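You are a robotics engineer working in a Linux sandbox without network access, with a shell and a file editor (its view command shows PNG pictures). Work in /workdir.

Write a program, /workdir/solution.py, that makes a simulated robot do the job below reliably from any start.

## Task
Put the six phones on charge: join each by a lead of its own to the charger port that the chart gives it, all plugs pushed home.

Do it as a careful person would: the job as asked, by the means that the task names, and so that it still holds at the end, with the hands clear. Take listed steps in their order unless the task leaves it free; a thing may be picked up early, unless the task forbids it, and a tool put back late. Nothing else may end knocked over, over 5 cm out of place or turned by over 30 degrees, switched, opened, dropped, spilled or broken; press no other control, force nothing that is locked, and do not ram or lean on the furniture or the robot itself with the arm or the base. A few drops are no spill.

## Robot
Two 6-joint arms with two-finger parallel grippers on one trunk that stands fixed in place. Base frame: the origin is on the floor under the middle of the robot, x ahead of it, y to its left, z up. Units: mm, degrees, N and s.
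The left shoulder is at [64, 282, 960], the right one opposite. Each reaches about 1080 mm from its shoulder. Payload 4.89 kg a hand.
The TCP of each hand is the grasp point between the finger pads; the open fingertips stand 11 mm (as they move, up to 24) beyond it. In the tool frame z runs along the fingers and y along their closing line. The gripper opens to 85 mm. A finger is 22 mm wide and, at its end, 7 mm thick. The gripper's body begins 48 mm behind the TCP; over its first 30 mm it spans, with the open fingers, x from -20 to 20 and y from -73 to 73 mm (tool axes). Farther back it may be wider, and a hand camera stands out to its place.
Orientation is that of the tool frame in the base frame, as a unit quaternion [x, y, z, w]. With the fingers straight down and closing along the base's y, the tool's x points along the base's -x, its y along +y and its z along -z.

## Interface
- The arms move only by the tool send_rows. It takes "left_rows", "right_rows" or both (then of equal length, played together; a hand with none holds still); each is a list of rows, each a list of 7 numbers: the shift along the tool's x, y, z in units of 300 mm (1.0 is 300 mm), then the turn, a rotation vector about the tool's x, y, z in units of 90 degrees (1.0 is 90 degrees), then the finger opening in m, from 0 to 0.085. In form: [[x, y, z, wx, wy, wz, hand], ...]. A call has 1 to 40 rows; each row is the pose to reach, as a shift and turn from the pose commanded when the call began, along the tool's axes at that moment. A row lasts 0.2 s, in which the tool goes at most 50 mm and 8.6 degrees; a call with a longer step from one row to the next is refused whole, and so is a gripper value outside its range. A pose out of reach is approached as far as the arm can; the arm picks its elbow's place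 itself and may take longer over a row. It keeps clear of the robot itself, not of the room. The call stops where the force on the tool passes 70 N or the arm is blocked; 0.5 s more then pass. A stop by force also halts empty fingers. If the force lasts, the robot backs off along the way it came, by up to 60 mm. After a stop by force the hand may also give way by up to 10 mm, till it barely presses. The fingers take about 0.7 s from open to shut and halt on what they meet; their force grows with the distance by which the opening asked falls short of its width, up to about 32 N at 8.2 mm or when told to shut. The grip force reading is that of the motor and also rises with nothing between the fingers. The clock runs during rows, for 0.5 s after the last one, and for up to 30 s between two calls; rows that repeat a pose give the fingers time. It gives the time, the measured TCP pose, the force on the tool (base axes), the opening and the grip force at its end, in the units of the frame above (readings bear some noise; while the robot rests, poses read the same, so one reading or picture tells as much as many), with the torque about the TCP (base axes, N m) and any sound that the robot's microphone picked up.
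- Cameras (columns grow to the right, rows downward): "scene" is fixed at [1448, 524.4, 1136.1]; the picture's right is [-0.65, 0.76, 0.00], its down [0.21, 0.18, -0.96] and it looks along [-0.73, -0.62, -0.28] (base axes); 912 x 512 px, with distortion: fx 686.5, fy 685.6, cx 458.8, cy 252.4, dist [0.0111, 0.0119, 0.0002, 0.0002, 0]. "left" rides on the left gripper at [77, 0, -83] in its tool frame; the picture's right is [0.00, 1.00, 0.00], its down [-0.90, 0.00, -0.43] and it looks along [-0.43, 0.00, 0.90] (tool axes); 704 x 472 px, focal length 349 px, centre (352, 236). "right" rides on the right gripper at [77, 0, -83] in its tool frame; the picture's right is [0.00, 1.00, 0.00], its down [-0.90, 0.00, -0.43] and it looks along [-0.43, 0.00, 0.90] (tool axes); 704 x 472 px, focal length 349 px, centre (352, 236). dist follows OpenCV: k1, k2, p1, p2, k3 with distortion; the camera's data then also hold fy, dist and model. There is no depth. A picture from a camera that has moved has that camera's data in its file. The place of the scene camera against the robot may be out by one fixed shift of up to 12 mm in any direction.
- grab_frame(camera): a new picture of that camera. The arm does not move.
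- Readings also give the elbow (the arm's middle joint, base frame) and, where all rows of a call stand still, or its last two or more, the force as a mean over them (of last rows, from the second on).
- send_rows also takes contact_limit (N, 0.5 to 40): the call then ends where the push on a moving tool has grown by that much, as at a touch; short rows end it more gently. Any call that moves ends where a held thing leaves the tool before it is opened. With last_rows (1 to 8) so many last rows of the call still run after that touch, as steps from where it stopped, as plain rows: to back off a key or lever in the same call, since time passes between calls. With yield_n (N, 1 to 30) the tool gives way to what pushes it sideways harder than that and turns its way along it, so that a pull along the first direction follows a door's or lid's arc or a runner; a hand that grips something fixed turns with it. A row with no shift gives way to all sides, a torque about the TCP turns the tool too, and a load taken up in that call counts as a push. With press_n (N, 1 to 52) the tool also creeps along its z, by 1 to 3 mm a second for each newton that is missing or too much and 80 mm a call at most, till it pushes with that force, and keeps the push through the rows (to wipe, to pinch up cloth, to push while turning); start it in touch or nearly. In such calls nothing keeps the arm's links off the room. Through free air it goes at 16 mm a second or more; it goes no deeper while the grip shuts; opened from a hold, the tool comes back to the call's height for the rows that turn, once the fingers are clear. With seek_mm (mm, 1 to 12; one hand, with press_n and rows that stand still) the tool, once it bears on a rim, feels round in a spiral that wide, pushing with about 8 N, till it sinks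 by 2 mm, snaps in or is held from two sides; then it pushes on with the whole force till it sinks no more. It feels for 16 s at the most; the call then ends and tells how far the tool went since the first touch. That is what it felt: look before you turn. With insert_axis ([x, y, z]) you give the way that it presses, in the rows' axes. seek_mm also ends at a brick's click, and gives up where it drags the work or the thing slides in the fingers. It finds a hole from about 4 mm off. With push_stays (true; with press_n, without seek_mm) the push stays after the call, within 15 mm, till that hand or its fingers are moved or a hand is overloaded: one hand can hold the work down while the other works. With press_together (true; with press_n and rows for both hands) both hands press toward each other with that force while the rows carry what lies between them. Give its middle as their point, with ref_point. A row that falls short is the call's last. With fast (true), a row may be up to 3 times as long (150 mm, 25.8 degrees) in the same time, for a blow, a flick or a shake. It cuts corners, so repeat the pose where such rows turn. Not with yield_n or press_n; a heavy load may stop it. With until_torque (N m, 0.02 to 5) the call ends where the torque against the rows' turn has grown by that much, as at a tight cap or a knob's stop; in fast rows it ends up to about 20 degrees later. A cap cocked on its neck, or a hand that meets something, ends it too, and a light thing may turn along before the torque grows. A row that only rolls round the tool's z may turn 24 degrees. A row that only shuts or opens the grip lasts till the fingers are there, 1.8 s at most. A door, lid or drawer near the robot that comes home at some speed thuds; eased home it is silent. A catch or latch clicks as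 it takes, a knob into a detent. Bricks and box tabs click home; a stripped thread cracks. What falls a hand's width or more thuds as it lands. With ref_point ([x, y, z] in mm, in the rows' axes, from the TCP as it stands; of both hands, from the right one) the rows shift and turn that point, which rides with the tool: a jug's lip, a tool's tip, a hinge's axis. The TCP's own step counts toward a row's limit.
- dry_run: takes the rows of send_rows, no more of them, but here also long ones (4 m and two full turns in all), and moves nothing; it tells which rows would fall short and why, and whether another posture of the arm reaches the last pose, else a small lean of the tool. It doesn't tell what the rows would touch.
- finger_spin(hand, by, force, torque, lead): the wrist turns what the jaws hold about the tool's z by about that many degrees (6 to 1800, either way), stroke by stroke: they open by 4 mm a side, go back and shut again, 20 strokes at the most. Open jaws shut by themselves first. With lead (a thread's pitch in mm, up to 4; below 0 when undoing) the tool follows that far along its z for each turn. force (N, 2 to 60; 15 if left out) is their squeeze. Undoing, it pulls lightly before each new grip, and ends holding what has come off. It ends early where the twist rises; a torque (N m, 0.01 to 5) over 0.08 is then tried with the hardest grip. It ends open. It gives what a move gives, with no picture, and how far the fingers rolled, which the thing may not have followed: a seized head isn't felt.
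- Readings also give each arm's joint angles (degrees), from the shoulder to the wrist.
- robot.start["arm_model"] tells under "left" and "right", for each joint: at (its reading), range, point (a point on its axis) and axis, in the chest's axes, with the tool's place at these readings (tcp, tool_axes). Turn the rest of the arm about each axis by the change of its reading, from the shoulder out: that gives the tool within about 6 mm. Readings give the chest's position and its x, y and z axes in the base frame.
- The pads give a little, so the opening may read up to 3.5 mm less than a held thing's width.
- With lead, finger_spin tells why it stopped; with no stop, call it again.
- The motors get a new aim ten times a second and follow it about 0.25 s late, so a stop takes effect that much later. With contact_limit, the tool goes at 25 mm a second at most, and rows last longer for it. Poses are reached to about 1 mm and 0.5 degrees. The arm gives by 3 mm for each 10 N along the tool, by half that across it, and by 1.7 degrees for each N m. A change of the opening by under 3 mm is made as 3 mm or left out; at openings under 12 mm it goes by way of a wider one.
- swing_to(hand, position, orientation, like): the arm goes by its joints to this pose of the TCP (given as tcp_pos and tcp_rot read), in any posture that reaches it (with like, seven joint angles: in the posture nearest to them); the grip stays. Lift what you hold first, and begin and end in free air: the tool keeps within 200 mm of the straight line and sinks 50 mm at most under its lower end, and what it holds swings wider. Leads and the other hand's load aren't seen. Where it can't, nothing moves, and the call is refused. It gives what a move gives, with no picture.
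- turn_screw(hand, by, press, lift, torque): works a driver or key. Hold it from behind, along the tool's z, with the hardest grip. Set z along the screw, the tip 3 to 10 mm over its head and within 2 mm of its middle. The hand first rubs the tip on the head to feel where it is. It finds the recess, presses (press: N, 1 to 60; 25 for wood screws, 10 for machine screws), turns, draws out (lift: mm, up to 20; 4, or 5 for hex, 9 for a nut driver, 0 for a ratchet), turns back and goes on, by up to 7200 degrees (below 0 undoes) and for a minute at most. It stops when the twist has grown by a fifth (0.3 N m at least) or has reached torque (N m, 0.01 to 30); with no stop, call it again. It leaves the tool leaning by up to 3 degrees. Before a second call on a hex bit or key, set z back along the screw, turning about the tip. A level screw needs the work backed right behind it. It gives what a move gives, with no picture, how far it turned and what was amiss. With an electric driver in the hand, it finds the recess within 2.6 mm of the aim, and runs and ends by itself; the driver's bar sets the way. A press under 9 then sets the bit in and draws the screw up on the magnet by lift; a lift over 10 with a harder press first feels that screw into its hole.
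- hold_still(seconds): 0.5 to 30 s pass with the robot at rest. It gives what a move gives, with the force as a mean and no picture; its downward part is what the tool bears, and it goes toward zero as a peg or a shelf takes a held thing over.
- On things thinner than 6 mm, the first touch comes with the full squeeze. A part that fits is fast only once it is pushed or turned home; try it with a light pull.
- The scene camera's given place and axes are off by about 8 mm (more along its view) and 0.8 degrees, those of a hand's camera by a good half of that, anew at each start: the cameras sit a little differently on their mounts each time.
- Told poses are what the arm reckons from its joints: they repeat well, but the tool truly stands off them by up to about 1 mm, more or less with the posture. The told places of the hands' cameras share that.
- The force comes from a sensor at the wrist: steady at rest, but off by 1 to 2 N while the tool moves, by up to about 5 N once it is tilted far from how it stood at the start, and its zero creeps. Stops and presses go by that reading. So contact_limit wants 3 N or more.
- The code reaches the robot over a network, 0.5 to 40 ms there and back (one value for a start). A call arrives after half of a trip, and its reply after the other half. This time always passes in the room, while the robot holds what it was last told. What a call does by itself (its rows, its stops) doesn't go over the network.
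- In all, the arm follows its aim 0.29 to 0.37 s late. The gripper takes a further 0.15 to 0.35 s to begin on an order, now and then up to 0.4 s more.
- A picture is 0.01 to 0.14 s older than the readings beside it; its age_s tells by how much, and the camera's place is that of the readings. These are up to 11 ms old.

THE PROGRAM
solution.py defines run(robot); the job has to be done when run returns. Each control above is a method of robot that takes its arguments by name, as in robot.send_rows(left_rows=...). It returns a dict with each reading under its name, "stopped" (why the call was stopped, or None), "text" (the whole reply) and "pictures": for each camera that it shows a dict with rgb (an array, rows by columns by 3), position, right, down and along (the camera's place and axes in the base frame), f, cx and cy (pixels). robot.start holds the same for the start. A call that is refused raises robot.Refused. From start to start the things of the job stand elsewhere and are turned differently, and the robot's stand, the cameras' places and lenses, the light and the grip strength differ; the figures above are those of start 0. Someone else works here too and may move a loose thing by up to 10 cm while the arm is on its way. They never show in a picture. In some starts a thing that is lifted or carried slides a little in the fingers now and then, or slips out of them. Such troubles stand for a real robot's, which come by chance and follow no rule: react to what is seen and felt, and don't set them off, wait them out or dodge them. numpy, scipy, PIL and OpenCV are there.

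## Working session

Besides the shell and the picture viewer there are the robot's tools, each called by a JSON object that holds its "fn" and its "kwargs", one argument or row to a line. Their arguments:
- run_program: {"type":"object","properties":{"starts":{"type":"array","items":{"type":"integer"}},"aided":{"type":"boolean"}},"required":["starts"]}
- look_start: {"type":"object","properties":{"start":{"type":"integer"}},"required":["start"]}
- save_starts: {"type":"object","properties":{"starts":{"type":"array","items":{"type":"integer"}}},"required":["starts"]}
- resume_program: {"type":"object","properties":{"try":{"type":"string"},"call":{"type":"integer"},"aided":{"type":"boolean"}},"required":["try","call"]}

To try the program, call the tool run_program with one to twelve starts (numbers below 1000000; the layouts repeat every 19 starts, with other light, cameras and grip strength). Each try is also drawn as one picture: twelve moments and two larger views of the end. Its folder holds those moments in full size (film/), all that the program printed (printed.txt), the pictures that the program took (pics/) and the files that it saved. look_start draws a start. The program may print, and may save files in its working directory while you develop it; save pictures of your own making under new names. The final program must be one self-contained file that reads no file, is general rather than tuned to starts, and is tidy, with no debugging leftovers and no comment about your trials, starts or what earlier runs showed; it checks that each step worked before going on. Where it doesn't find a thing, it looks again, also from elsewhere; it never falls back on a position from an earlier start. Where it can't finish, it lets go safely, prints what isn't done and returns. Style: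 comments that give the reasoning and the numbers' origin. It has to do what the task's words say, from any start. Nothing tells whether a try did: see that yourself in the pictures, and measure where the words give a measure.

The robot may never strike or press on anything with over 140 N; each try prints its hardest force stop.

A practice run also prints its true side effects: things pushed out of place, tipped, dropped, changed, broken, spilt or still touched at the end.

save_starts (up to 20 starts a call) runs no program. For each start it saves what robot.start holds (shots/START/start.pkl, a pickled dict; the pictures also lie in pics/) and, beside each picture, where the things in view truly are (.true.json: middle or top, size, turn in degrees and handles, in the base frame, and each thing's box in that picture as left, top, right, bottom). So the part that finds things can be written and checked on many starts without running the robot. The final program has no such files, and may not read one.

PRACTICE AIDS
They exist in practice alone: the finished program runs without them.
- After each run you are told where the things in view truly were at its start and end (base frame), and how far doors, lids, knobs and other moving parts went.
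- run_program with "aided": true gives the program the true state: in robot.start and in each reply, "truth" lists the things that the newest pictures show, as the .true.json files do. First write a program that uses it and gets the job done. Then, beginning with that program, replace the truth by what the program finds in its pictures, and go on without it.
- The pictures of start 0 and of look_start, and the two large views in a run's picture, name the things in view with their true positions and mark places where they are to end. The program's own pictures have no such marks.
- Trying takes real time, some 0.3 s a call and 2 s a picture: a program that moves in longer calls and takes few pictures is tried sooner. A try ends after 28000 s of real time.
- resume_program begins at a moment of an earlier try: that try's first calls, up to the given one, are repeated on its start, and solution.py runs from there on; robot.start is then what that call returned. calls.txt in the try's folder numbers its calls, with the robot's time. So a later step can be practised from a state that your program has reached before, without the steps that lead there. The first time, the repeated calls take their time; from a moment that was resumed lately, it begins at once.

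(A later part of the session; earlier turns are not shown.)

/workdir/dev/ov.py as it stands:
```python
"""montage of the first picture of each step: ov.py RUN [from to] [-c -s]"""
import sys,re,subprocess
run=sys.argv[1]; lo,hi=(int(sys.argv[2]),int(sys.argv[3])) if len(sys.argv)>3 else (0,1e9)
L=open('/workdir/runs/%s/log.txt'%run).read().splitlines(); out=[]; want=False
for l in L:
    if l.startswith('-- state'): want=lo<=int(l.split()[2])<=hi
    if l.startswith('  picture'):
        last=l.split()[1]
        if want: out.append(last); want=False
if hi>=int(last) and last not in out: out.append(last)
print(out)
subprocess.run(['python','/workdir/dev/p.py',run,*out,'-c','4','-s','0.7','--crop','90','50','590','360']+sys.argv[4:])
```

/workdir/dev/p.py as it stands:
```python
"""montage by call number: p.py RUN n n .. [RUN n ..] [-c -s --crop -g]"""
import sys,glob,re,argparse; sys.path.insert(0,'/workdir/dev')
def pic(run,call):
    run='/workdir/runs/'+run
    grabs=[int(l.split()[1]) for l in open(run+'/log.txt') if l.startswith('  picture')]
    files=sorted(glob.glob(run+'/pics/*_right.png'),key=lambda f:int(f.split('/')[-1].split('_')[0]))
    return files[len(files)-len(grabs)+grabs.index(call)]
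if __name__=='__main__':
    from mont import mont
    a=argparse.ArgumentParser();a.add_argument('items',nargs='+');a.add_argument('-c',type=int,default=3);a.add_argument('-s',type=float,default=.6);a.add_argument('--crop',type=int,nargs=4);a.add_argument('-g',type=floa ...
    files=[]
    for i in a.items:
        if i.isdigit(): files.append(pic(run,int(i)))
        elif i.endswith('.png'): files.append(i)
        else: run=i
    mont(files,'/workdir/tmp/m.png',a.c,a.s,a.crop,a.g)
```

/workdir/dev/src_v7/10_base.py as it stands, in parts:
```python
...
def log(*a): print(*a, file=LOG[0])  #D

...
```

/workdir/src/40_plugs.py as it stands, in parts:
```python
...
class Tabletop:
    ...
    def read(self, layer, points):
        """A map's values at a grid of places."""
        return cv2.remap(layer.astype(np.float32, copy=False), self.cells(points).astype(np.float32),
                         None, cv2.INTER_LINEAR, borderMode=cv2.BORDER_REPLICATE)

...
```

{"fn": "run_program", "kwargs": {
  "starts": [31,51,71,91,111,131,151,46],
  "aided": true
}}

```text
start 31: the program ran to its end; ended at 929 s after 448 calls; force stops 0; side effects: none; picture: runs/035_start31/film.png
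truly, at the start (base frame, mm): white charging lead middle [937.0, 119.0, 742.0]; wide white plug middle [1008.0, 32.0, 744.0], turned -150.0 degrees; small white plug middle [975.0, 13.0, 743.0], turned -150.0 degrees; black charging lead middle [870.0, 96.0, 742.0]; wide black plug middle [924.0, -3.0, 744.0], turned -155.0 degrees; small black plug middle [890.0, -15.0, 743.0], turned -165.0 degrees; white charging lead middle [796.0, 128.0, 742.0]; wide white plug middle [830.0, 21.0, 744.0], turned -171.0 degrees; small white plug middle [793.0, 16.0, 743.0], turned -177.0 degrees; black charging lead middle [749.0, 69.0, 742.0]; wide black plug middle [776.0, -40.0, 744.0], turned -176.0 degrees; small black plug middle [738.0, -43.0, 743.0], turned -176.0 degrees; white charging lead middle [650.0, 104.0, 742.0]; wide white plug middle [702.0, 4.0, 744.0], turned -162.0 degrees; small white plug middle [665.0, -7.0, 743.0], turned -162.0 degrees; black charging lead middle [593.0, 100.0, 742.0]
truly, at the end (base frame, mm): white charging lead middle [876.0, -4.0, 764.0]; wide white plug middle [915.0, -70.0, 766.0], turned 180.0 degrees; small white plug middle [911.0, -118.0, 809.0], turned 179.0 degrees; black charging lead middle [824.0, 48.0, 754.0]; wide black plug middle [819.0, -70.0, 766.0], turned -180.0 degrees; small black plug middle [797.0, 145.0, 747.0], turned 56.0 degrees; white charging lead middle [789.0, 5.0, 765.0]; wide white plug middle [867.0, -70.0, 766.0], turned -180.0 degrees; small white plug middle [756.0, -118.0, 809.0], turned 180.0 degrees; black charging lead middle [748.0, 69.0, 742.0]; wide black plug middle [776.0, -40.0, 744.0], turned -173.0 degrees; small black plug middle [738.0, -43.0, 743.0], turned -176.0 degrees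; white charging lead middle [650.0, 104.0, 742.0]; wide white plug middle [702.0, 4.0, 744.0], turned -162.0 degrees; small white plug middle [665.0, -7.0, 743.0], turned -162.0 degrees; black charging lead middle [593.0, 100.0, 742.0]
ABORT
Not done: ['port 4', 'port 5', 'port 6', 'phone 1 in the rack', 'phone 2 in the rack', 'phone 4 in the rack', 'phone 6 in the rack'] troubles 9 []

start 51: the program ran to its end; ended at 774 s after 383 calls; force stops 0; side effects: none; picture: runs/035_start51/film.png
truly, at the start (base frame, mm): white charging lead middle [1015.0, 48.0, 742.0]; wide white plug middle [1012.0, -65.0, 744.0], turned 168.0 degrees; small white plug middle [974.0, -57.0, 743.0], turned 168.0 degrees; black charging lead middle [881.0, 133.0, 742.0]; wide black plug middle [876.0, 21.0, 744.0], turned 168.0 degrees; small black plug middle [839.0, 29.0, 743.0], turned 168.0 degrees; white charging lead middle [853.0, 77.0, 743.0]; wide white plug middle [851.0, -36.0, 744.0], turned 169.0 degrees; small white plug middle [814.0, -29.0, 743.0], turned 169.0 degrees; black charging lead middle [772.0, 75.0, 742.0]; wide black plug middle [780.0, -37.0, 744.0], turned 174.0 degrees; small black plug middle [742.0, -33.0, 743.0], turned 174.0 degrees; white charging lead middle [667.0, 84.0, 742.0]; wide white plug middle [704.0, -12.0, 744.0], turned -149.0 degrees; small white plug middle [672.0, -31.0, 743.0], turned -149.0 degrees; black charging lead middle [629.0, 159.0, 742.0]
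truly, at the end (base frame, mm): white charging lead middle [870.0, -12.0, 760.0]; wide white plug middle [915.0, -71.0, 766.0], turned 180.0 degrees; small white plug middle [912.0, -118.0, 809.0], turned -180.0 degrees; black charging lead middle [918.0, -17.0, 769.0]; wide black plug middle [819.0, -71.0, 766.0], turned 180.0 degrees; small black plug middle [989.0, -118.0, 809.0], turned -180.0 degrees; white charging lead middle [802.0, -14.0, 760.0]; wide white plug middle [867.0, -71.0, 766.0], turned -180.0 degrees; small white plug middle [757.0, -118.0, 809.0], turned 179.0 degrees; black charging lead middle [821.0, -10.0, 773.0]; wide black plug middle [771.0, -71.0, 766.0], turned -180.0 degrees; small black plug middle [833.0, -118.0, 809.0], turned -180.0 degrees; white charging lead middle [639.0, -5.0, 764.0]; wide white plug middle [675.0, -71.0, 766.0], turned 180.0 degrees; small white plug middle [678.0, -118.0, 809.0], turned 180.0 degrees; black charging lead middle [649.0, -7.0, 773.0]
Not done: [] troubles 0 []

start 71: the program ran to its end; ended at 925 s after 468 calls; force stops 0; side effects: none; picture: runs/035_start71/film.png
truly, at the start (base frame, mm): white charging lead middle [1015.0, 115.0, 742.0]; wide white plug middle [1009.0, 2.0, 744.0], turned 167.0 degrees; small white plug middle [972.0, 11.0, 743.0], turned 167.0 degrees; black charging lead middle [898.0, 105.0, 742.0]; wide black plug middle [922.0, -5.0, 744.0], turned -178.0 degrees; small black plug middle [884.0, -7.0, 743.0], turned -178.0 degrees; white charging lead middle [824.0, 78.0, 742.0]; wide white plug middle [844.0, -34.0, 744.0], turned -180.0 degrees; small white plug middle [806.0, -33.0, 743.0], turned -180.0 degrees; black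 charging lead middle [743.0, 68.0, 742.0]; wide black plug middle [770.0, -42.0, 744.0], turned -176.0 degrees; small black plug middle [732.0, -44.0, 743.0], turned -176.0 degrees; white charging lead middle [665.0, 78.0, 742.0]; wide white plug middle [691.0, -32.0, 744.0], turned -176.0 degrees; small white plug middle [653.0, -34.0, 743.0], turned -176.0 degrees; black charging lead middle [583.0, 126.0, 742.0]
truly, at the end (base frame, mm): white charging lead middle [874.0, -13.0, 762.0]; wide white plug middle [915.0, -70.0, 766.0], turned 180.0 degrees; small white plug middle [912.0, -118.0, 810.0], turned -180.0 degrees; black charging lead middle [918.0, -16.0, 769.0]; wide black plug middle [819.0, -71.0, 766.0], turned 180.0 degrees; small black plug middle [990.0, -118.0, 809.0], turned -180.0 degrees; white charging lead middle [802.0, -5.0, 765.0]; wide white plug middle [867.0, -70.0, 766.0], turned 180.0 degrees; small white plug middle [757.0, -118.0, 809.0], turned 179.0 degrees; black charging lead middle [834.0, -3.0, 771.0]; wide black plug middle [771.0, -71.0, 766.0], turned -180.0 degrees; small black plug middle [833.0, -118.0, 809.0], turned -180.0 degrees; white charging lead middle [622.0, -21.0, 770.0]; wide white plug middle [675.0, -71.0, 766.0], turned 180.0 degrees; small white plug middle [678.0, -118.0, 809.0], turned 180.0 degrees; black charging lead middle [640.0, 4.0, 765.0]
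Not done: [] troubles 1 []

start 91: the program ran to its end; ended at 711 s after 363 calls; force stops 0; side effects: ch yellow is still touched; picture: runs/035_start91/film.png
truly, at the start (base frame, mm): white charging lead middle [964.0, 153.0, 742.0]; wide white plug middle [1011.0, 50.0, 744.0], turned -166.0 degrees; small white plug middle [974.0, 41.0, 743.0], turned -166.0 degrees; black charging lead middle [856.0, 134.0, 743.0]; wide black plug middle [908.0, 33.0, 744.0], turned -163.0 degrees; small black plug middle [872.0, 23.0, 743.0], turned -166.0 degrees; white charging lead middle [853.0, 73.0, 744.0]; wide white plug middle [874.0, -37.0, 744.0], turned 177.0 degrees; small white plug middle [836.0, -34.0, 743.0], turned 177.0 degrees; black charging lead middle [805.0, 103.0, 743.0]; wide black plug middle [792.0, -9.0, 744.0], turned 164.0 degrees; small black plug middle [755.0, 1.0, 743.0], turned 164.0 degrees; white charging lead middle [668.0, 97.0, 742.0]; wide white plug middle [696.0, -12.0, 744.0], turned -175.0 degrees; small white plug middle [659.0, -15.0, 743.0], turned -175.0 degrees; black charging lead middle [605.0, 66.0, 742.0]
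truly, at the end (base frame, mm): white charging lead middle [884.0, -9.0, 757.0]; wide white plug middle [915.0, -71.0, 766.0], turned 180.0 degrees; small white plug middle [911.0, -118.0, 809.0], turned -180.0 degrees; black charging lead middle [917.0, -10.0, 768.0]; wide black plug middle [819.0, -71.0, 766.0], turned 180.0 degrees; small black plug middle [989.0, -118.0, 809.0], turned -180.0 degrees; white charging lead middle [805.0, 7.0, 768.0]; wide white plug middle [867.0, -70.0, 766.0], turned 180.0 degrees; small white plug middle [755.0, -118.0, 809.0], turned -180.0 degrees; black charging lead middle [915.0, -17.0, 772.0]; wide black plug middle [848.0, -5.0, 753.0], turned 124.0 degrees; small black plug middle [833.0, -118.0, 809.0], turned -180.0 degrees; white charging lead middle [668.0, 97.0, 742.0]; wide white plug middle [696.0, -12.0, 744.0], turned -175.0 degrees; small white plug middle [659.0, -15.0, 743.0], turned -175.0 degrees; black charging lead middle [605.0, 66.0, 742.0]
ABORT
Not done: ['port 4', 'port 5', 'port 6', 'phone 1 in the rack', 'phone 2 in the rack'] troubles 9 []

start 111: the program ran to its end; ended at 1234 s after 591 calls; force stops 0; side effects: none; picture: runs/035_start111/film.png
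truly, at the start (base frame, mm): white charging lead middle [992.0, 88.0, 742.0]; wide white plug middle [1018.0, -21.0, 744.0], turned -176.0 degrees; small white plug middle [981.0, -24.0, 743.0], turned -176.0 degrees; black charging lead middle [938.0, 75.0, 742.0]; wide black plug middle [947.0, -37.0, 744.0], turned 175.0 degrees; small black plug middle [909.0, -34.0, 743.0], turned 175.0 degrees; white charging lead middle [846.0, 119.0, 742.0]; wide white plug middle [869.0, 9.0, 744.0], turned -178.0 degrees; small white plug middle [831.0, 8.0, 743.0], turned -178.0 degrees; black charging lead middle [784.0, 136.0, 742.0]; wide black plug middle [794.0, 22.0, 744.0], turned -179.0 degrees; small black plug middle [757.0, 29.0, 743.0], turned 172.0 degrees; white charging lead middle [717.0, 104.0, 742.0]; wide white plug middle [714.0, -9.0, 744.0], turned 168.0 degrees; small white plug middle [677.0, -2.0, 743.0], turned 168.0 degrees; black charging lead middle [551.0, 79.0, 740.0]
truly, at the end (base frame, mm): white charging lead middle [866.0, -11.0, 759.0]; wide white plug middle [915.0, -70.0, 766.0], turned 180.0 degrees; small white plug middle [910.0, -117.0, 808.0], turned -174.0 degrees; black charging lead middle [918.0, -16.0, 768.0]; wide black plug middle [819.0, -70.0, 766.0], turned 180.0 degrees; small black plug middle [990.0, -118.0, 809.0], turned -180.0 degrees; white charging lead middle [811.0, -11.0, 779.0]; wide white plug middle [867.0, -70.0, 766.0], turned -180.0 degrees; small white plug middle [757.0, -118.0, 809.0], turned 179.0 degrees; black charging lead middle [814.0, -4.0, 792.0]; wide black plug middle [771.0, -71.0, 766.0], turned 180.0 degrees; small black plug middle [833.0, -118.0, 809.0], turned -180.0 degrees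; white charging lead middle [626.0, -16.0, 767.0]; wide white plug middle [675.0, -71.0, 766.0], turned 180.0 degrees; small white plug middle [678.0, -118.0, 809.0], turned 180.0 degrees; black charging lead middle [566.0, 78.0, 742.0]
ABORT
Not done: ['port 5', 'phone 1 in the rack'] troubles 6 []

start 131: the program ran to its end; ended at 1464 s after 739 calls; force stops 2, the hardest at 70 N; side effects: none; picture: runs/035_start131/film.png
truly, at the start (base frame, mm): white charging lead middle [1032.0, 120.0, 742.0]; wide white plug middle [996.0, 13.0, 744.0], turned 152.0 degrees; small white plug middle [963.0, 31.0, 743.0], turned 152.0 degrees; black charging lead middle [857.0, 129.0, 742.0]; wide black plug middle [874.0, 17.0, 744.0], turned 179.0 degrees; small black plug middle [836.0, 18.0, 743.0], turned 179.0 degrees; white charging lead middle [926.0, 70.0, 742.0]; wide white plug middle [926.0, -42.0, 744.0], turned 170.0 degrees; small white plug middle [888.0, -36.0, 743.0], turned 170.0 degrees; black charging lead middle [736.0, 107.0, 742.0]; wide black plug middle [776.0, 1.0, 744.0], turned -169.0 degrees; small black plug middle [739.0, -6.0, 743.0], turned -169.0 degrees; white charging lead middle [680.0, 101.0, 742.0]; wide white plug middle [696.0, -10.0, 744.0], turned 178.0 degrees; small white plug middle [658.0, -9.0, 743.0], turned 178.0 degrees; black charging lead middle [571.0, 24.0, 742.0]
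truly, at the end (base frame, mm): white charging lead middle [790.0, 52.0, 750.0]; wide white plug middle [771.0, -70.0, 766.0], turned -180.0 degrees; small white plug middle [914.0, 46.0, 743.0], turned -94.0 degrees; black charging lead middle [791.0, -10.0, 762.0]; wide black plug middle [867.0, -71.0, 766.0], turned -180.0 degrees; small black plug middle [757.0, -118.0, 808.0], turned 179.0 degrees; white charging lead middle [793.0, 26.0, 752.0]; wide white plug middle [819.0, -70.0, 766.0], turned -180.0 degrees; small white plug middle [887.0, -34.0, 743.0], turned 70.0 degrees; black charging lead middle [735.0, 106.0, 742.0]; wide black plug middle [774.0, 0.0, 744.0], turned -167.0 degrees; small black plug middle [739.0, -6.0, 743.0], turned -168.0 degrees; white charging lead middle [680.0, 101.0, 742.0]; wide white plug middle [696.0, -10.0, 744.0], turned 178.0 degrees; small white plug middle [658.0, -9.0, 743.0], turned 178.0 degrees; black charging lead middle [571.0, 24.0, 742.0]
ABORT
Not done: ['port 1', 'port 5', 'port 6', 'phone 1 in the rack', 'phone 2 in the rack', 'phone 4 in the rack', 'phone 5 in the rack', 'phone 6 in the rack'] troubles 3 []

start 151: the program ran to its end; ended at 1053 s after 554 calls; force stops 0; side effects: none; picture: runs/035_start151/film.png
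truly, at the start (base frame, mm): white charging lead middle [1017.0, 58.0, 742.0]; wide white plug middle [1036.0, -53.0, 744.0], turned 180.0 degrees; small white plug middle [997.0, -53.0, 743.0], turned 180.0 degrees; black charging lead middle [848.0, 143.0, 744.0]; wide black plug middle [911.0, 51.0, 744.0], turned -163.0 degrees; small black plug middle [878.0, 34.0, 743.0], turned -160.0 degrees; white charging lead middle [821.0, 131.0, 743.0]; wide white plug middle [832.0, 19.0, 744.0], turned 176.0 degrees; small white plug middle [794.0, 21.0, 743.0], turned 176.0 degrees; black charging lead middle [741.0, 81.0, 742.0]; wide black plug middle [768.0, -28.0, 744.0], turned -175.0 degrees; small black plug middle [731.0, -31.0, 743.0], turned -175.0 degrees; white charging lead middle [687.0, 98.0, 743.0]; wide white plug middle [696.0, -16.0, 744.0], turned 175.0 degrees; small white plug middle [658.0, -10.0, 743.0], turned 173.0 degrees; black charging lead middle [653.0, 163.0, 742.0]
truly, at the end (base frame, mm): white charging lead middle [869.0, -14.0, 761.0]; wide white plug middle [915.0, -71.0, 766.0], turned 180.0 degrees; small white plug middle [912.0, -118.0, 810.0], turned -180.0 degrees; black charging lead middle [901.0, -21.0, 798.0]; wide black plug middle [819.0, -71.0, 766.0], turned -180.0 degrees; small black plug middle [989.0, -118.0, 809.0], turned -180.0 degrees; white charging lead middle [830.0, -18.0, 799.0]; wide white plug middle [867.0, -70.0, 766.0], turned -180.0 degrees; small white plug middle [756.0, -118.0, 808.0], turned 180.0 degrees; black charging lead middle [745.0, -30.0, 783.0]; wide black plug middle [771.0, -71.0, 766.0], turned 180.0 degrees; small black plug middle [833.0, -118.0, 809.0], turned -179.0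 degrees; white charging lead middle [652.0, 1.0, 767.0]; wide white plug middle [675.0, -71.0, 766.0], turned 180.0 degrees; small white plug middle [678.0, -118.0, 809.0], turned 180.0 degrees; black charging lead middle [641.0, 6.0, 768.0]
Not done: [] troubles 1 []

start 46: the program ran to its end; ended at 850 s after 418 calls; force stops 0; side effects: none; picture: runs/035_start46/film.png
truly, at the start (base frame, mm): white charging lead middle [1009.0, 63.0, 742.0]; wide white plug middle [1014.0, -49.0, 744.0], turned 173.0 degrees; small white plug middle [976.0, -44.0, 743.0], turned 173.0 degrees; black charging lead middle [867.0, 116.0, 743.0]; wide black plug middle [934.0, 25.0, 744.0], turned -155.0 degrees; small black plug middle [900.0, 8.0, 744.0], turned -152.0 degrees; white charging lead middle [880.0, 108.0, 744.0]; wide white plug middle [836.0, 6.0, 744.0], turned 154.0 degrees; small white plug middle [804.0, 25.0, 743.0], turned 146.0 degrees; black charging lead middle [775.0, 91.0, 742.0]; wide black plug middle [785.0, -25.0, 744.0], turned -176.0 degrees; small black plug middle [765.0, -13.0, 743.0], turned -172.0 degrees; white charging lead middle [716.0, 96.0, 743.0]; wide white plug middle [709.0, -16.0, 744.0], turned 170.0 degrees; small white plug middle [673.0, -9.0, 743.0], turned 164.0 degrees; black charging lead middle [668.0, 109.0, 742.0]
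truly, at the end (base frame, mm): white charging lead middle [913.0, 7.0, 767.0]; wide white plug middle [915.0, -71.0, 766.0], turned 180.0 degrees; small white plug middle [912.0, -118.0, 809.0], turned 180.0 degrees; black charging lead middle [909.0, -20.0, 773.0]; wide black plug middle [819.0, -71.0, 766.0], turned -180.0 degrees; small black plug middle [990.0, -118.0, 809.0], turned -180.0 degrees; white charging lead middle [796.0, 7.0, 770.0]; wide white plug middle [867.0, -70.0, 766.0], turned -180.0 degrees; small white plug middle [756.0, -118.0, 809.0], turned 180.0 degrees; black charging lead middle [800.0, 3.0, 759.0]; wide black plug middle [878.0, 8.0, 749.0], turned 152.0 degrees; small black plug middle [833.0, -118.0, 809.0], turned 0.0 degrees; white charging lead middle [716.0, 96.0, 743.0]; wide white plug middle [709.0, -17.0, 744.0], turned 169.0 degrees; small white plug middle [673.0, -9.0, 743.0], turned 164.0 degrees; black charging lead middle [668.0, 109.0, 742.0]
ABORT
Not done: ['port 4', 'port 5', 'port 6', 'phone 1 in the rack', 'phone 2 in the rack'] troubles 9 []
```

```bash
cd /workdir; python dev/s.py 035_start31 | cut -c1-420; python dev/ov.py 035_start31
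```

```text
S21[23] ww(829,25,100 q0.77 z741.8 t0.0)>port2[25][27] q0.78 z741.8 t0.0 take0,0,0 ins[36] [ 0.8 -1.2 2.1] 90.0 90 t8.5 OK [-0.5 0.4 -0.1]
S40[42] sw(792,12,55 q0.78 z741.8 t0.0)>phone3[44][46] q0.78 z741.3 t0.0 take0,0,0 e6/8 ins[57] [ 0.8 -1. 2.1] 90.0 90 t6.1 OK [ 0. 0.9 -0.2]
S61[63] sb(888,-12,106 q0.70 z741.8 t0.0)>phone6[65][67] q0.75 z741.3 t0.0 take0,0,2 ins[76] [ 0.8 -0.3 1.9] 90.0 89 t6.3 OK [-0.6 0.3 -0.3]
S80[82] wb(926,-4,147 q0.73 z741.8 t0.0)>port3[84][86] q0.76 z741.8 t0.0 shift wb(926,-4,147>(924,-22,105 sl0,-15,12
S91[93] wb(929,-26,139 q0.71 z741.8 t0.0)>port3[95][97] q0.74 z741.8 t0.0 take0,-5,6 e-6/0[105] before level [ 0.6 -0.3 2.7] 90.0 85 level 10 -5 0 1.9 ins side-13[110] [ 0.3 -0.4 2. ] 90.0 90 t8.7 OK [-0.3 0.2 0.1]
S114[116] shift ww(1007,36,121>(944,-7,105 shift sw(974,17,120>(914,-17,105[118][120] q0.79 z741.3 t0.0 sl0,0,27
S126[128] shift ww(1008,36,121>(944,-7,105[130][132] q0.76 z741.8 t0.0 sl0,0,39
S138[140] sw(910,-19,103 q0.78 z741.8 t0.0)>phone5[142][144] q0.78 z741.3 t0.0 take0,5,4[152] before level [ 0.3 -0.3 2. ] 91.0 90 level 120 5 5 1.7 ins[157] [ 0.7 -0.7 1.6] 90.0 94 t5.9 OK [-0.8 0.6 -0.2]
S161[163] ww(972,-35,132 q0.76 z741.8 t0.0)>port1[165][167] q0.79 z741.8 t0.0 shift ww(972,-34,131>(929,-32,105 sl0,-15,18
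S172[174] ww(955,-51,121 q0.69 z741.8 t0.0)>port1[176][178] q0.72 z741.8 t0.0 shift ww(954,-51,120>(924,-32,105 sl0,-15,15
S183[185] ww(951,-51,119 q0.70 z741.8 t0.0)>port1[187][189] q0.71 z741.8 t0.0 shift ww(950,-51,118>(919,-32,105 sl0,-15,12
S194[196] ww(949,-54,117 q0.67 z741.8 t0.0)>port1[198][200] q0.70 z741.8 t0.0 shift ww(947,-53,116>(914,-32,105 sl0,-15,12
S205[207][209][211] ww(944,-57,115 q0.67 z741.8 t0.0)>port1[213][215] q0.68 z741.8 t0.0 shift ww(943,-56,114>(909,-27,105 sl0,-15,12
S220[222] ww(921,-35,105 q0.77 z741.8 t0.0)>port1[224][226] q0.75 z741.8 t0.0 take0,10,4 e-24/8 TROUBLE the fingers closed to 0.0 mm on the wide plug
S234[236] ww(945,-54,126 q0.65 z741.8 t0.0)>port1[238][240] q0.73 z741.8 t0.0 shift ww(945,-55,124>(899,-22,105 sl0,-30,12 e6/0
S246[248] ww(939,-43,119 q0.75 z741.8 t0.0)>port1[250][252] q0.71 z741.8 t0.0 take10,-10,6 e-6/0 TROUBLE the right hand was held up at [884. -98. 830.] put down ww(889,-17,105 q0.71 z741.8 t0.0)
S264[266] ww(896,-22,107 q0.77 z741.8 t0.0)>port1[268][270] q0.77 z741.8 t0.0 take0,10,2 e0/-4 ins[280] [ 0.7 -1.7 1.9] 91.0 90 t7.8 OK [-0.6 1.2 0.4]
S284[286] HEARD: pop'] ins[294] [ 0.4 -0.7 2.3] 88.0 93 t0.6 t0.5 t0.6 t0.6 t0.5 t0.7 t0.7 t0.4 t0.5 t0.7[323] failed [-0. 0.3 1.2] 91.0 90 ins side20 TROUBLE the fingers are 6.4 mm apart with the small plug put down sb(819,-17,90 q1.00 z741.3 t0.0)
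S332[334][336][338] ?sb(819,-17,90 q1.00 z741.3 t0.0)>phone6[340][342] q0.51 z751.1 t30.9 lying sb(831,-11,84 q0.34 z741.3 t0.0) other 0.45 take0,0,0 e6/-12 TROUBLE the fingers closed to 2.0 mm on the small plug
S350[352][354][356] ?sb(830,-11,84 q0.51 z751.1 t30.9)>phone6[358][360] q0.30 z774.6 t0.0 lying sb(838,3,81 q0.14 z741.3 t0.0) TROUBLE the small plug is not where it was seen
S360[362][364][366] ?sb(830,-11,84 q0.51 z751.1 t30.9)>phone6[368][370] q0.30 z774.6 t0.0 lying sb(838,3,81 q0.14 z741.3 t0.0) TROUBLE the small plug is not where it was seen
S370[372][374][376] ?sb(830,-11,84 q0.51 z751.1 t30.9)>phone6 HEARD: pop'] tug [754.6 182.3 994.6] [754.3 182.7 993.7] ins[388] [ 0.6 -0.7 1.3] 90.0 92 t9.1 OK [-0.2 -0.1 0.6]
S392[394][396][398] ?sb(830,49,84 q0.51 z751.1 t0.0)>phone6[400][402] q0.20 z743.3 t-10.6 lying sb(824,39,78 q0.26 z741.3 t0.0) other 0.25 TROUBLE the small plug is not where it was seen
S402[404][406][408] ?sb(830,49,84 q0.51 z751.1 t0.0)>phone6[410][412] q0.55 z743.1 t9.4 lying sb(802,148,328 q0.48 z741.3 t0.0) take0,5,0 e0/4 TROUBLE the fingers closed to 6.8 mm on the small plug
S421[424][426][428] ?sb(803,148,327 q0.55 z743.1 t9.4)>phone6[430][432] q0.53 z743.1 t9.3 lying sb(802,146,327 q0.46 z741.3 t0.0) shift sb(803,146,326>(790,108,16 sl0,-180,9
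S437[439][441][443] ?sb(790,108,16 q0.53 z741.3 t0.0)>phone6[445][447] q0.04 z741.3 t0.0 lying sb(775,114,10 q0.03 z741.3 t0.0) TROUBLE the small plug is not where it was seen[448]
['23', '42', '63', '82', '93', '116', '128', '140', '163', '174', '185', '196', '207', '222', '236', '248', '266', '286', '334', '352', '362', '372', '394', '404', '424', '439', '448']
```

View /workdir/tmp/m.png

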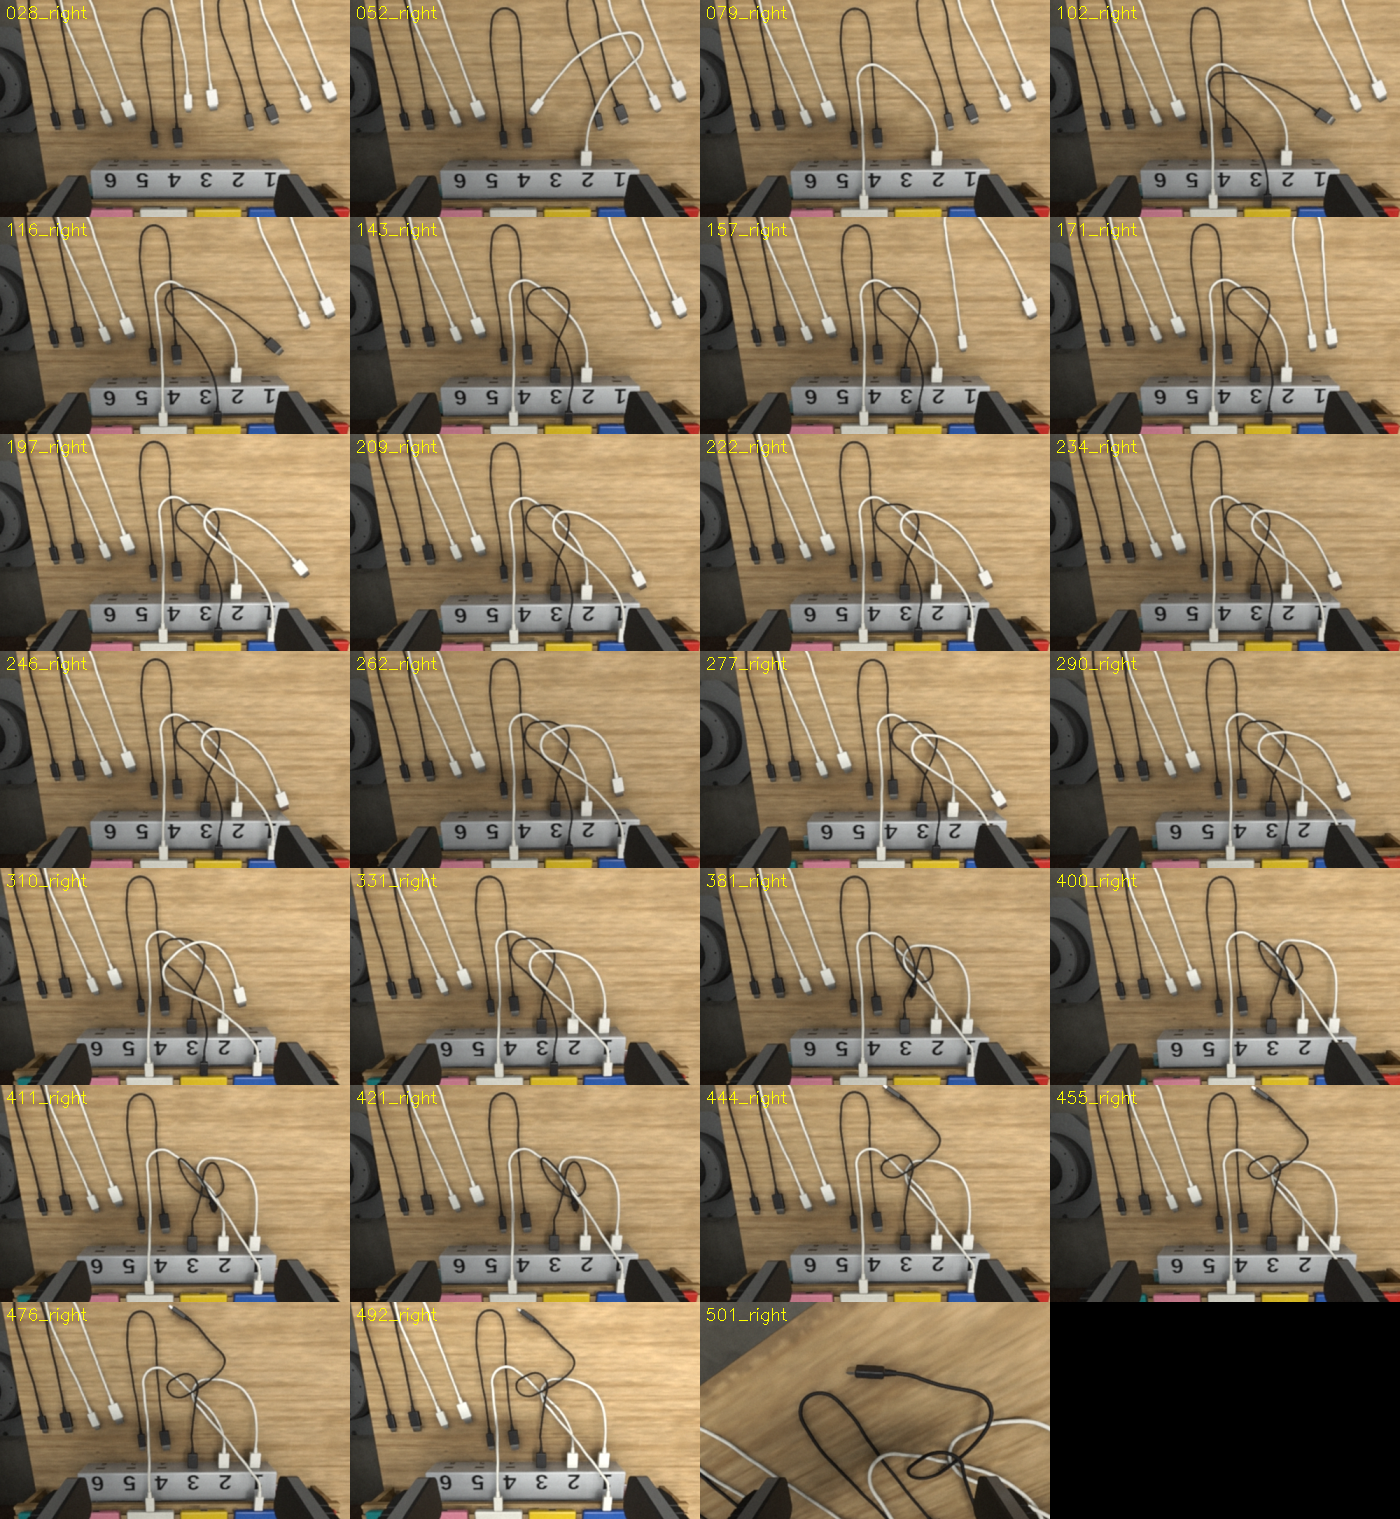

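```bash
cd /workdir; grep -E '^(socket|ports|station|felt|calibration|pitches)' runs/035_start31/log.txt | cut -c1-330; awk '/-- state 284$/,/-- state 332$/' runs/035_start31/log.txt | cut -c1-200 | grep -v '^overview' | head -75; for r in runs/035_start* runs/034_start*; do echo $r $(grep '^socket' $r/log.txt | sed 's/socket//' | tr -s ' ' | head -6); done
```

```text
calibration 3572 1175 [0.6 1.7 6.2] [2.2 0.4 3.3] median px 0.15
ports [(array([-120.8,   -0.5,   25. ]), 0.88), (array([-72.5,  -0.3,  25.2]), 0.92), (array([-24.5,  -0. ,  25.5]), 0.9), (array([23.2, -0.2, 25. ]), 0.94), (array([71.5, -0.5, 24.5]), 0.78), (array([120. ,  -0.5,  24.5]), 0.75)]
station [794.4 -77.8 738. ] 89.96596627693829
socket [-195.3  -48.5   70. ] 0.47
socket [-117.   -48.7   70. ] 0.54
socket [-38.8 -48.2  70. ] 0.53
socket [ 39.2 -48.3  70. ] 0.48
socket [117.5 -48.5  70. ] 0.44
socket [195.8 -48.   70. ] 0.41
felt -0.1583333333334167
pitches [('port 1', [10, 15]), ('port 2', [0, 5, 10, 15]), ('port 3', [0, 5, 10, 15]), ('port 4', [0, 5, 10, 15]), ('port 5', [0, 5, 10, 15]), ('port 6', [0, 5, 10, 15]), ('phone 1 in the rack', [0, 5, 10]), ('phone 2 in the rack', [0, 5, 10]), ('phone 3 in the rack', [0, 5, 10, 15]), ('phone 4 in the rack', [0, 5, 10, 15]), ('p
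-- state 284
    r 8 aim [ 804.5   17.2 1027.8] at [ 805.1   17.  1027.6] F [-0.6 -0.7  0.1] gap 85.2 t 600.0  
  picture 286
    r 8 aim [ 807.8 -106.2  854.6] at [ 807.2 -106.8  854.7] F [-0.1  0.1  0.9] gap 24.0 t 606.1  
    r 13 aim [ 826.6 -106.2  819.3] at [ 826.4 -106.2  818.8] F [ 0.1 -0.5  1.5] gap 24.0 t 609.4  
    r 1 aim [ 826.5 -106.2  819.1] at [ 826.5 -106.1  819. ] F [0.5 0.5 1.8] gap 13.6 t 610.9  
    r 9 aim [826.5 -84.1 819. ] at [826.2 -84.  818.6] F [-0.2 -0.8  1. ] gap 13.6 t 613.4  ['heard: pop']
    r 4 aim [807.1 -84.  854.6] at [807.2 -83.8 854.3] F [0.7 0.3 0.9] gap 13.6 t 615.8  
insert phone 6 in the rack [ 983.7 -106.3  819.1] -0.8160242900017647 [0. 3. 0.]
    r 8 aim [982.9 -92.8 839.1] at [983.  -93.  839.1] F [0. 0. 0.] gap 12.8 t 618.1  
    r 8 aim [982.9 -95.8 819.1] at [983.2 -95.4 818.9] F [ 0.2 -0.3  0.9] gap 12.8 t 620.4  
  picture 294
   in hand  [ 0.4 -0.7  2.3] 88.0 93 [803.0, 815.0]
    r 10 aim [983.  -95.7 819. ] at [ 982.  -100.6  820. ] F [ 3.3 21.7  0.8] gap 6.4 t 623.1  
  try 0 0 depth 0.6 False
    r 4 aim [982.  -95.8 820. ] at [983.  -96.8 818.7] F [ 0.1 -1.1  0.9] gap 6.4 t 624.6  
    r 2 aim [978.1 -95.8 819.1] at [978.6 -96.2 819.6] F [-0.4 -0.2  0.6] gap 6.4 t 625.7  
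    r 10 aim [978.2 -95.9 819.2] at [ 977.4 -100.4  819.6] F [ 1.1 11.8  2.2] gap 6.4 t 628.4  
  try -3 0 depth 0.5 False
    r 3 aim [977.4 -95.8 819.6] at [978.5 -96.8 819.6] F [-0.2 -0.1  0.1] gap 6.4 t 629.6  
    r 2 aim [984.5 -95.8 819.1] at [983.8 -96.  818.4] F [0.  0.  1.2] gap 6.4 t 630.8  
    r 10 aim [984.3 -95.8 818.9] at [ 982.7 -100.6  819.1] F [-0.4 12.4 -0.7] gap 6.4 t 633.4  
  try 1 0 depth 0.6 False
    r 3 aim [982.7 -95.8 819.1] at [984.  -96.9 818.6] F [ 0.1 -0.4  0.9] gap 6.4 t 634.7  
    r 2 aim [981.3 -95.8 819.1] at [981.4 -95.4 819.1] F [-0.1 -0.5  0.8] gap 6.4 t 635.8  
    r 10 aim [981.3 -95.7 819.1] at [ 980.3 -100.6  819.1] F [ 1.2 12.9  0.3] gap 6.4 t 638.5  
  try -1 0 depth 0.6 False
    r 3 aim [980.3 -95.8 819.1] at [981.6 -97.  818.8] F [-0.6 -0.3  0.9] gap 6.4 t 639.8  
    r 2 aim [982.9 -95.8 820.7] at [982.1 -95.5 820.8] F [0.2 0.2 0.6] gap 6.4 t 640.9  
    r 10 aim [982.6 -95.7 820.7] at [ 982.2 -100.5  821.1] F [-0.2 13.6  1.6] gap 6.4 t 643.6  
  try 0 1 depth 0.5 False
    r 3 aim [982.2 -95.8 821.1] at [982.5 -95.8 820.7] F [ 0.3 -0.6  0.3] gap 6.4 t 644.9  
    r 2 aim [982.9 -95.8 817.5] at [983.1 -95.2 817.2] F [-0.2 -0.5  0.7] gap 6.4 t 645.9  
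    r 10 aim [982.9 -95.6 817.4] at [ 982.3 -100.5  818.3] F [ 0.7 12.2  1.2] gap 6.4 t 648.6  
  try 0 -1 depth 0.7 False
    r 3 aim [982.3 -95.8 818.3] at [983.3 -96.6 817.4] F [-0.1 -0.1  2.3] gap 6.4 t 649.9  
    r 2 aim [984.5 -95.8 820.7] at [984.  -96.  820.6] F [-0.3 -0.8  0.8] gap 6.4 t 651.0  
    r 10 aim [984.3 -95.8 820.7] at [ 982.7 -100.7  821.1] F [-0.9 14.3  1.3] gap 6.4 t 653.7  
  try 1 1 depth 0.7 False
    r 3 aim [982.7 -95.8 821.1] at [984.2 -95.6 820. ] F [ 0.1 -0.3  0.9] gap 6.4 t 655.0  
    r 2 aim [981.3 -95.8 820.7] at [981.4 -96.4 822. ] F [ 0.5 -0.4  0.9] gap 6.4 t 656.1  
    r 10 aim [981.4 -96.4 822. ] at [ 980.5 -100.4  820.9] F [-0.3 14.2  0.2] gap 6.4 t 658.8  
  try -1 1 depth 0.4 False
    r 3 aim [980.5 -95.8 820.9] at [981.4 -97.  820.8] F [-0.4 -0.5  0.8] gap 6.4 t 660.1  
    r 2 aim [984.5 -95.8 817.5] at [983.8 -95.1 817.5] F [ 0.2 -1.   1.2] gap 6.4 t 661.1  
    r 10 aim [984.3 -95.6 817.5] at [ 984.1 -100.5  818.3] F [ 1.3 13.2  0.7] gap 6.4 t 663.8  
  try 1 -1 depth 0.5 False
    r 3 aim [984.1 -95.8 818.3] at [984.  -96.1 817.1] F [-0.5 -0.5  2.5] gap 6.4 t 665.1  
    r 2 aim [981.3 -95.8 817.5] at [981.9 -95.8 817.9] F [ 0.3 -0.6  0.9] gap 6.4 t 666.2  
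    r 10 aim [981.5 -95.8 817.6] at [ 981.3 -100.6  818.1] F [ 0.2 12.3  0. ] gap 6.4 t 668.9  
  try -1 -1 depth 0.7 False
  picture 323
   in hand failed [-0.   0.3  1.2] 91.0 90 [800.0, 814.0]
    r 4 aim [982.9 -92.8 819.1] at [983.5 -94.3 819.3] F [-0.2 -0.4  0.7] gap 6.4 t 670.4  
    r 4 aim [964.7 -94.3 854.6] at [964.7 -94.  853.5] F [ 0.3 -0.2  0.6] gap 6.4 t 671.9  
insert phone 6 in the rack [ 983.7 -106.3  819.1] -0.8160242900017647 [20.  3.  0.]
    r 4 aim [1002.9  -92.8  839.1] at [1003.   -92.7  840.1] F [-0.1 -0.3  0.7] gap 6.4 t 673.4  
    r 12 aim [982.9 -95.8 819.1] at [982.5 -96.  819. ] F [0.6 0.4 0.7] gap 6.4 t 676.6  
TROUBLE the fingers are 6.4 mm apart with the small plug
put down sb(819,-17,90 q1.00 z741.3 t0.0)
    r 4 aim [963.7 -96.  854.6] at [963.8 -96.  854.2] F [-0.1 -0.3  0.4] gap 6.4 t 678.1  
    r 11 aim [813.   -8.2 773.5] at [813.1  -8.3 774. ] F [ 0.5 -0.4  1.9] gap 6.4 t 681.0  
    r 8 aim [813.   -8.2 752.5] at [813.1  -8.1 763.8] F [ 0.6 -0.3  2.9] gap 6.4 t 682.8 stopped in row 6 (right hand): the force on the tool changed by as muc 
    r 1 aim [813.1  -8.1 763.8] at [813.   -8.2 764.9] F [0.8 0.1 3.7] gap 15.9 t 684.1  
    r 6 aim [765.4  -8.2 854.6] at [765.3  -8.7 852.9] F [0.2 0.2 1.3] gap 15.9 t 686.0  
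-- state 332
runs/035_start111 [-195.5 -48.5 70. ] 0.89 [-117. -48. 70.] 0.62 [-39. -48.3 70. ] 0.71 [ 39. -48.2 70. ] 0.75 [117.2 -48.5 70. ] 0.51 [195.2 -48.3 70. ] 0.55
runs/035_start131 [-194.5 -47.3 70. ] 0.55 [-116.8 -47.8 70. ] 0.42 [-39. -47.8 70. ] 0.58 [ 39. -48.2 70. ] 0.65 [117.2 -48.5 70. ] 0.47 [195.2 -48.5 70. ] 0.48
runs/035_start151 [-195. -48.7 70. ] 0.81 [-116.8 -48. 70. ] 0.4 [-38.8 -48. 70. ] 0.56 [ 39. -48. 70.] 0.5 [117.2 -48. 70. ] 0.37 [195.3 -47.8 70. ] 0.4
runs/035_start31 [-195.3 -48.5 70. ] 0.47 [-117. -48.7 70. ] 0.54 [-38.8 -48.2 70. ] 0.53 [ 39.2 -48.3 70. ] 0.48 [117.5 -48.5 70. ] 0.44 [195.8 -48. 70. ] 0.41
runs/035_start46 [-195.5 -48.3 70. ] 0.96 [-117. -48. 70.] 0.51 [-39. -48.2 70. ] 0.63 [ 39.2 -48.5 70. ] 0.61 [117.2 -48.8 70. ] 0.44 [195.2 -48.8 70. ] 0.53
runs/035_start51 [-195.8 -49.8 70. ] 1.33 [-117. -48.3 70. ] 0.64 [-39. -48.3 70. ] 0.77 [ 39. -48.3 70. ] 0.68 [117.2 -48.2 70. ] 0.52 [195.8 -48.2 70. ] 0.58
runs/035_start71 [-195. -48.5 70. ] 0.8 [-116.8 -48. 70. ] 0.44 [-39. -48. 70.] 0.57 [ 39. -48. 70.] 0.59 [117.5 -48.2 70. ] 0.48 [195.7 -48. 70. ] 0.51
runs/035_start91 [-195.2 -47.8 70. ] 0.97 [-117.2 -48. 70. ] 0.43 [-39.3 -48.3 70. ] 0.58 [ 38.8 -48.5 70. ] 0.5 [117. -48.7 70. ] 0.37 [194.7 -48.7 70. ] 0.4
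runs/034_start26 [-194.8 -48. 70. ] 0.63 [-116.7 -47.7 70. ] 0.54 [-38.8 -48. 70. ] 0.63 [ 39.2 -48.3 70. ] 0.54 [117.3 -48.5 70. ] 0.47 [195.3 -48.5 70. ] 0.48
runs/034_start46 [-195.3 -47.8 70. ] 0.97 [-117. -47.8 70. ] 0.46 [-39. -48. 70.] 0.65 [ 39.3 -48.5 70. ] 0.62 [117.3 -49. 70. ] 0.43 [195.3 -49. 70. ] 0.51
runs/034_start66 [-195. -48. 70.] 0.65 [-117. -48. 70.] 0.68 [-38.8 -48. 70. ] 0.78 [ 39. -48. 70.] 0.64 [117. -48.2 70. ] 0.4 [195. -48. 70.] 0.49
runs/034_start87 [-195.5 -49. 70. ] 0.89 [-117.2 -48.8 70. ] 0.55 [-39. -48.8 70. ] 0.66 [ 39.5 -49. 70. ] 0.53 [117.7 -49. 70. ] 0.4 [196.3 -49. 70. ] 0.48
```

```bash
cd /workdir; python dev/p.py 035_start31 294 323 -c 2 -s 1 -g 0.6
```

```text
(no output)
```

View /workdir/tmp/m.png

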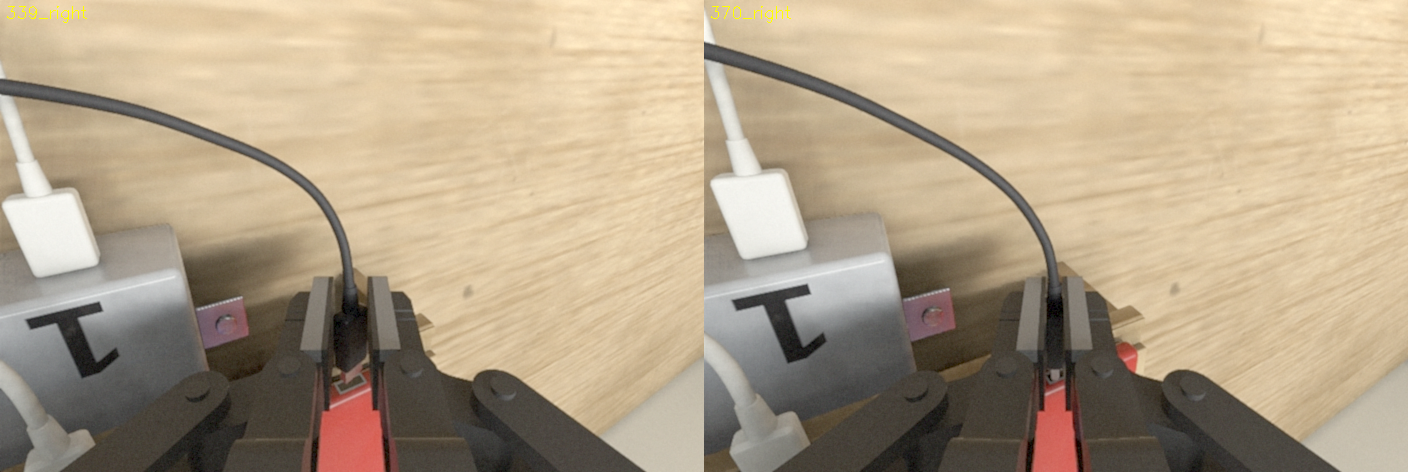

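```bash
cd /workdir; python - <<'E'
import glob,re
for f in sorted(glob.glob('runs/0[23]*/log.txt')):
    L=open(f).read().splitlines()
    for i,l in enumerate(L):
        if l.startswith('insert phone 6') and float(re.findall(r'[-\d.]+',l)[1])<986.5 and '[0. 3. 0.]' in l or l.startswith('insert phone 6') and '0. 3. 0.' in l and re.search(r'\[ ?98[0-6]',l):
            out=[]
            for m in L[i-3:i+7]:
                g=re.search(r'F \[(.*?)\] gap ([\d.]+) t ([\d.]+)',m)
                if g: out.append(g[2]+('*' if 'snap' in m else ''))
                if 'in hand' in m: out.append(re.sub(' +',' ',m[m.index('['):]))
            print(f[5:-8],*out)
E
```

```text
027_start2 24.0 13.6 13.6 13.6 13.6 [-0.2 -0.8 1. ] 90.0 90 [805.0, 812.0] 13.6*
027_start5 24.1 13.6 13.6 13.6 13.6 [-0.4 0.4 0.3] 90.0 90 [806.0, 812.0] 13.6*
028_start1 24.4 13.6 13.6 13.6 13.6 [ 0.2 -1.1 -0.1] 90.0 90 [805.0, 812.0] 13.6
028_start10 24.1 13.7 13.7 13.7 13.7 [-0.6 -1.8 1. ] 90.0 90 [805.0, 812.0] 13.7
028_start4 24.0 13.6 13.6 13.6 13.6 [ 0.4 -0.7 1.3] 90.0 89 [806.0, 813.0] 13.6
029_start10 23.5 13.7 13.7 13.7 13.7 [-0.2 -0.7 0.4] 90.0 90 [805.0, 813.0] 13.7*
029_start3 23.9 13.7 13.7 13.7 13.7 [-0.6 0.3 1.1] 90.0 90 [806.0, 813.0] 13.7*
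029_start6 23.8 13.7 13.7 13.7 13.7 [-0.1 -0.1 -1. ] 90.0 90 [805.0, 811.0] 13.7*
032_start6 13.7 13.7 13.7 13.7 13.7 [-0.8 0.2 -0.9] 90.0 91 [804.0, 811.0] 13.7*
034_start87 13.7 13.7 13.7 13.7 13.7 [-0.5 0.5 0.7] 89.0 91 [806.0, 813.0] 13.7*
035_start151 13.6 13.6 13.6 13.6 13.6 [-0.2 0.9 0.7] 91.0 89 [805.0, 812.0] 13.6*
035_start151 13.6 13.6 13.6 13.6 13.6 [-0.5 0.5 0.4] 90.0 89 [805.0, 812.0] 13.6*
035_start151 13.6 13.6 13.6 13.6 13.6 [-0.1 1.2 0.8] 90.0 89 [805.0, 812.0] 13.6*
035_start31 13.6 13.6 13.6 12.8 12.8 [ 0.4 -0.7 2.3] 88.0 93 [803.0, 815.0] 6.4
035_start51 13.6 13.6 13.6 13.6 13.6 [-0.6 2.1 0.8] 91.0 88 [805.0, 813.0] 13.6*
035_start71 13.6 13.6 13.6 13.6 13.6 [-0.5 1.4 0.5] 90.0 89 [805.0, 812.0] 13.6*
```

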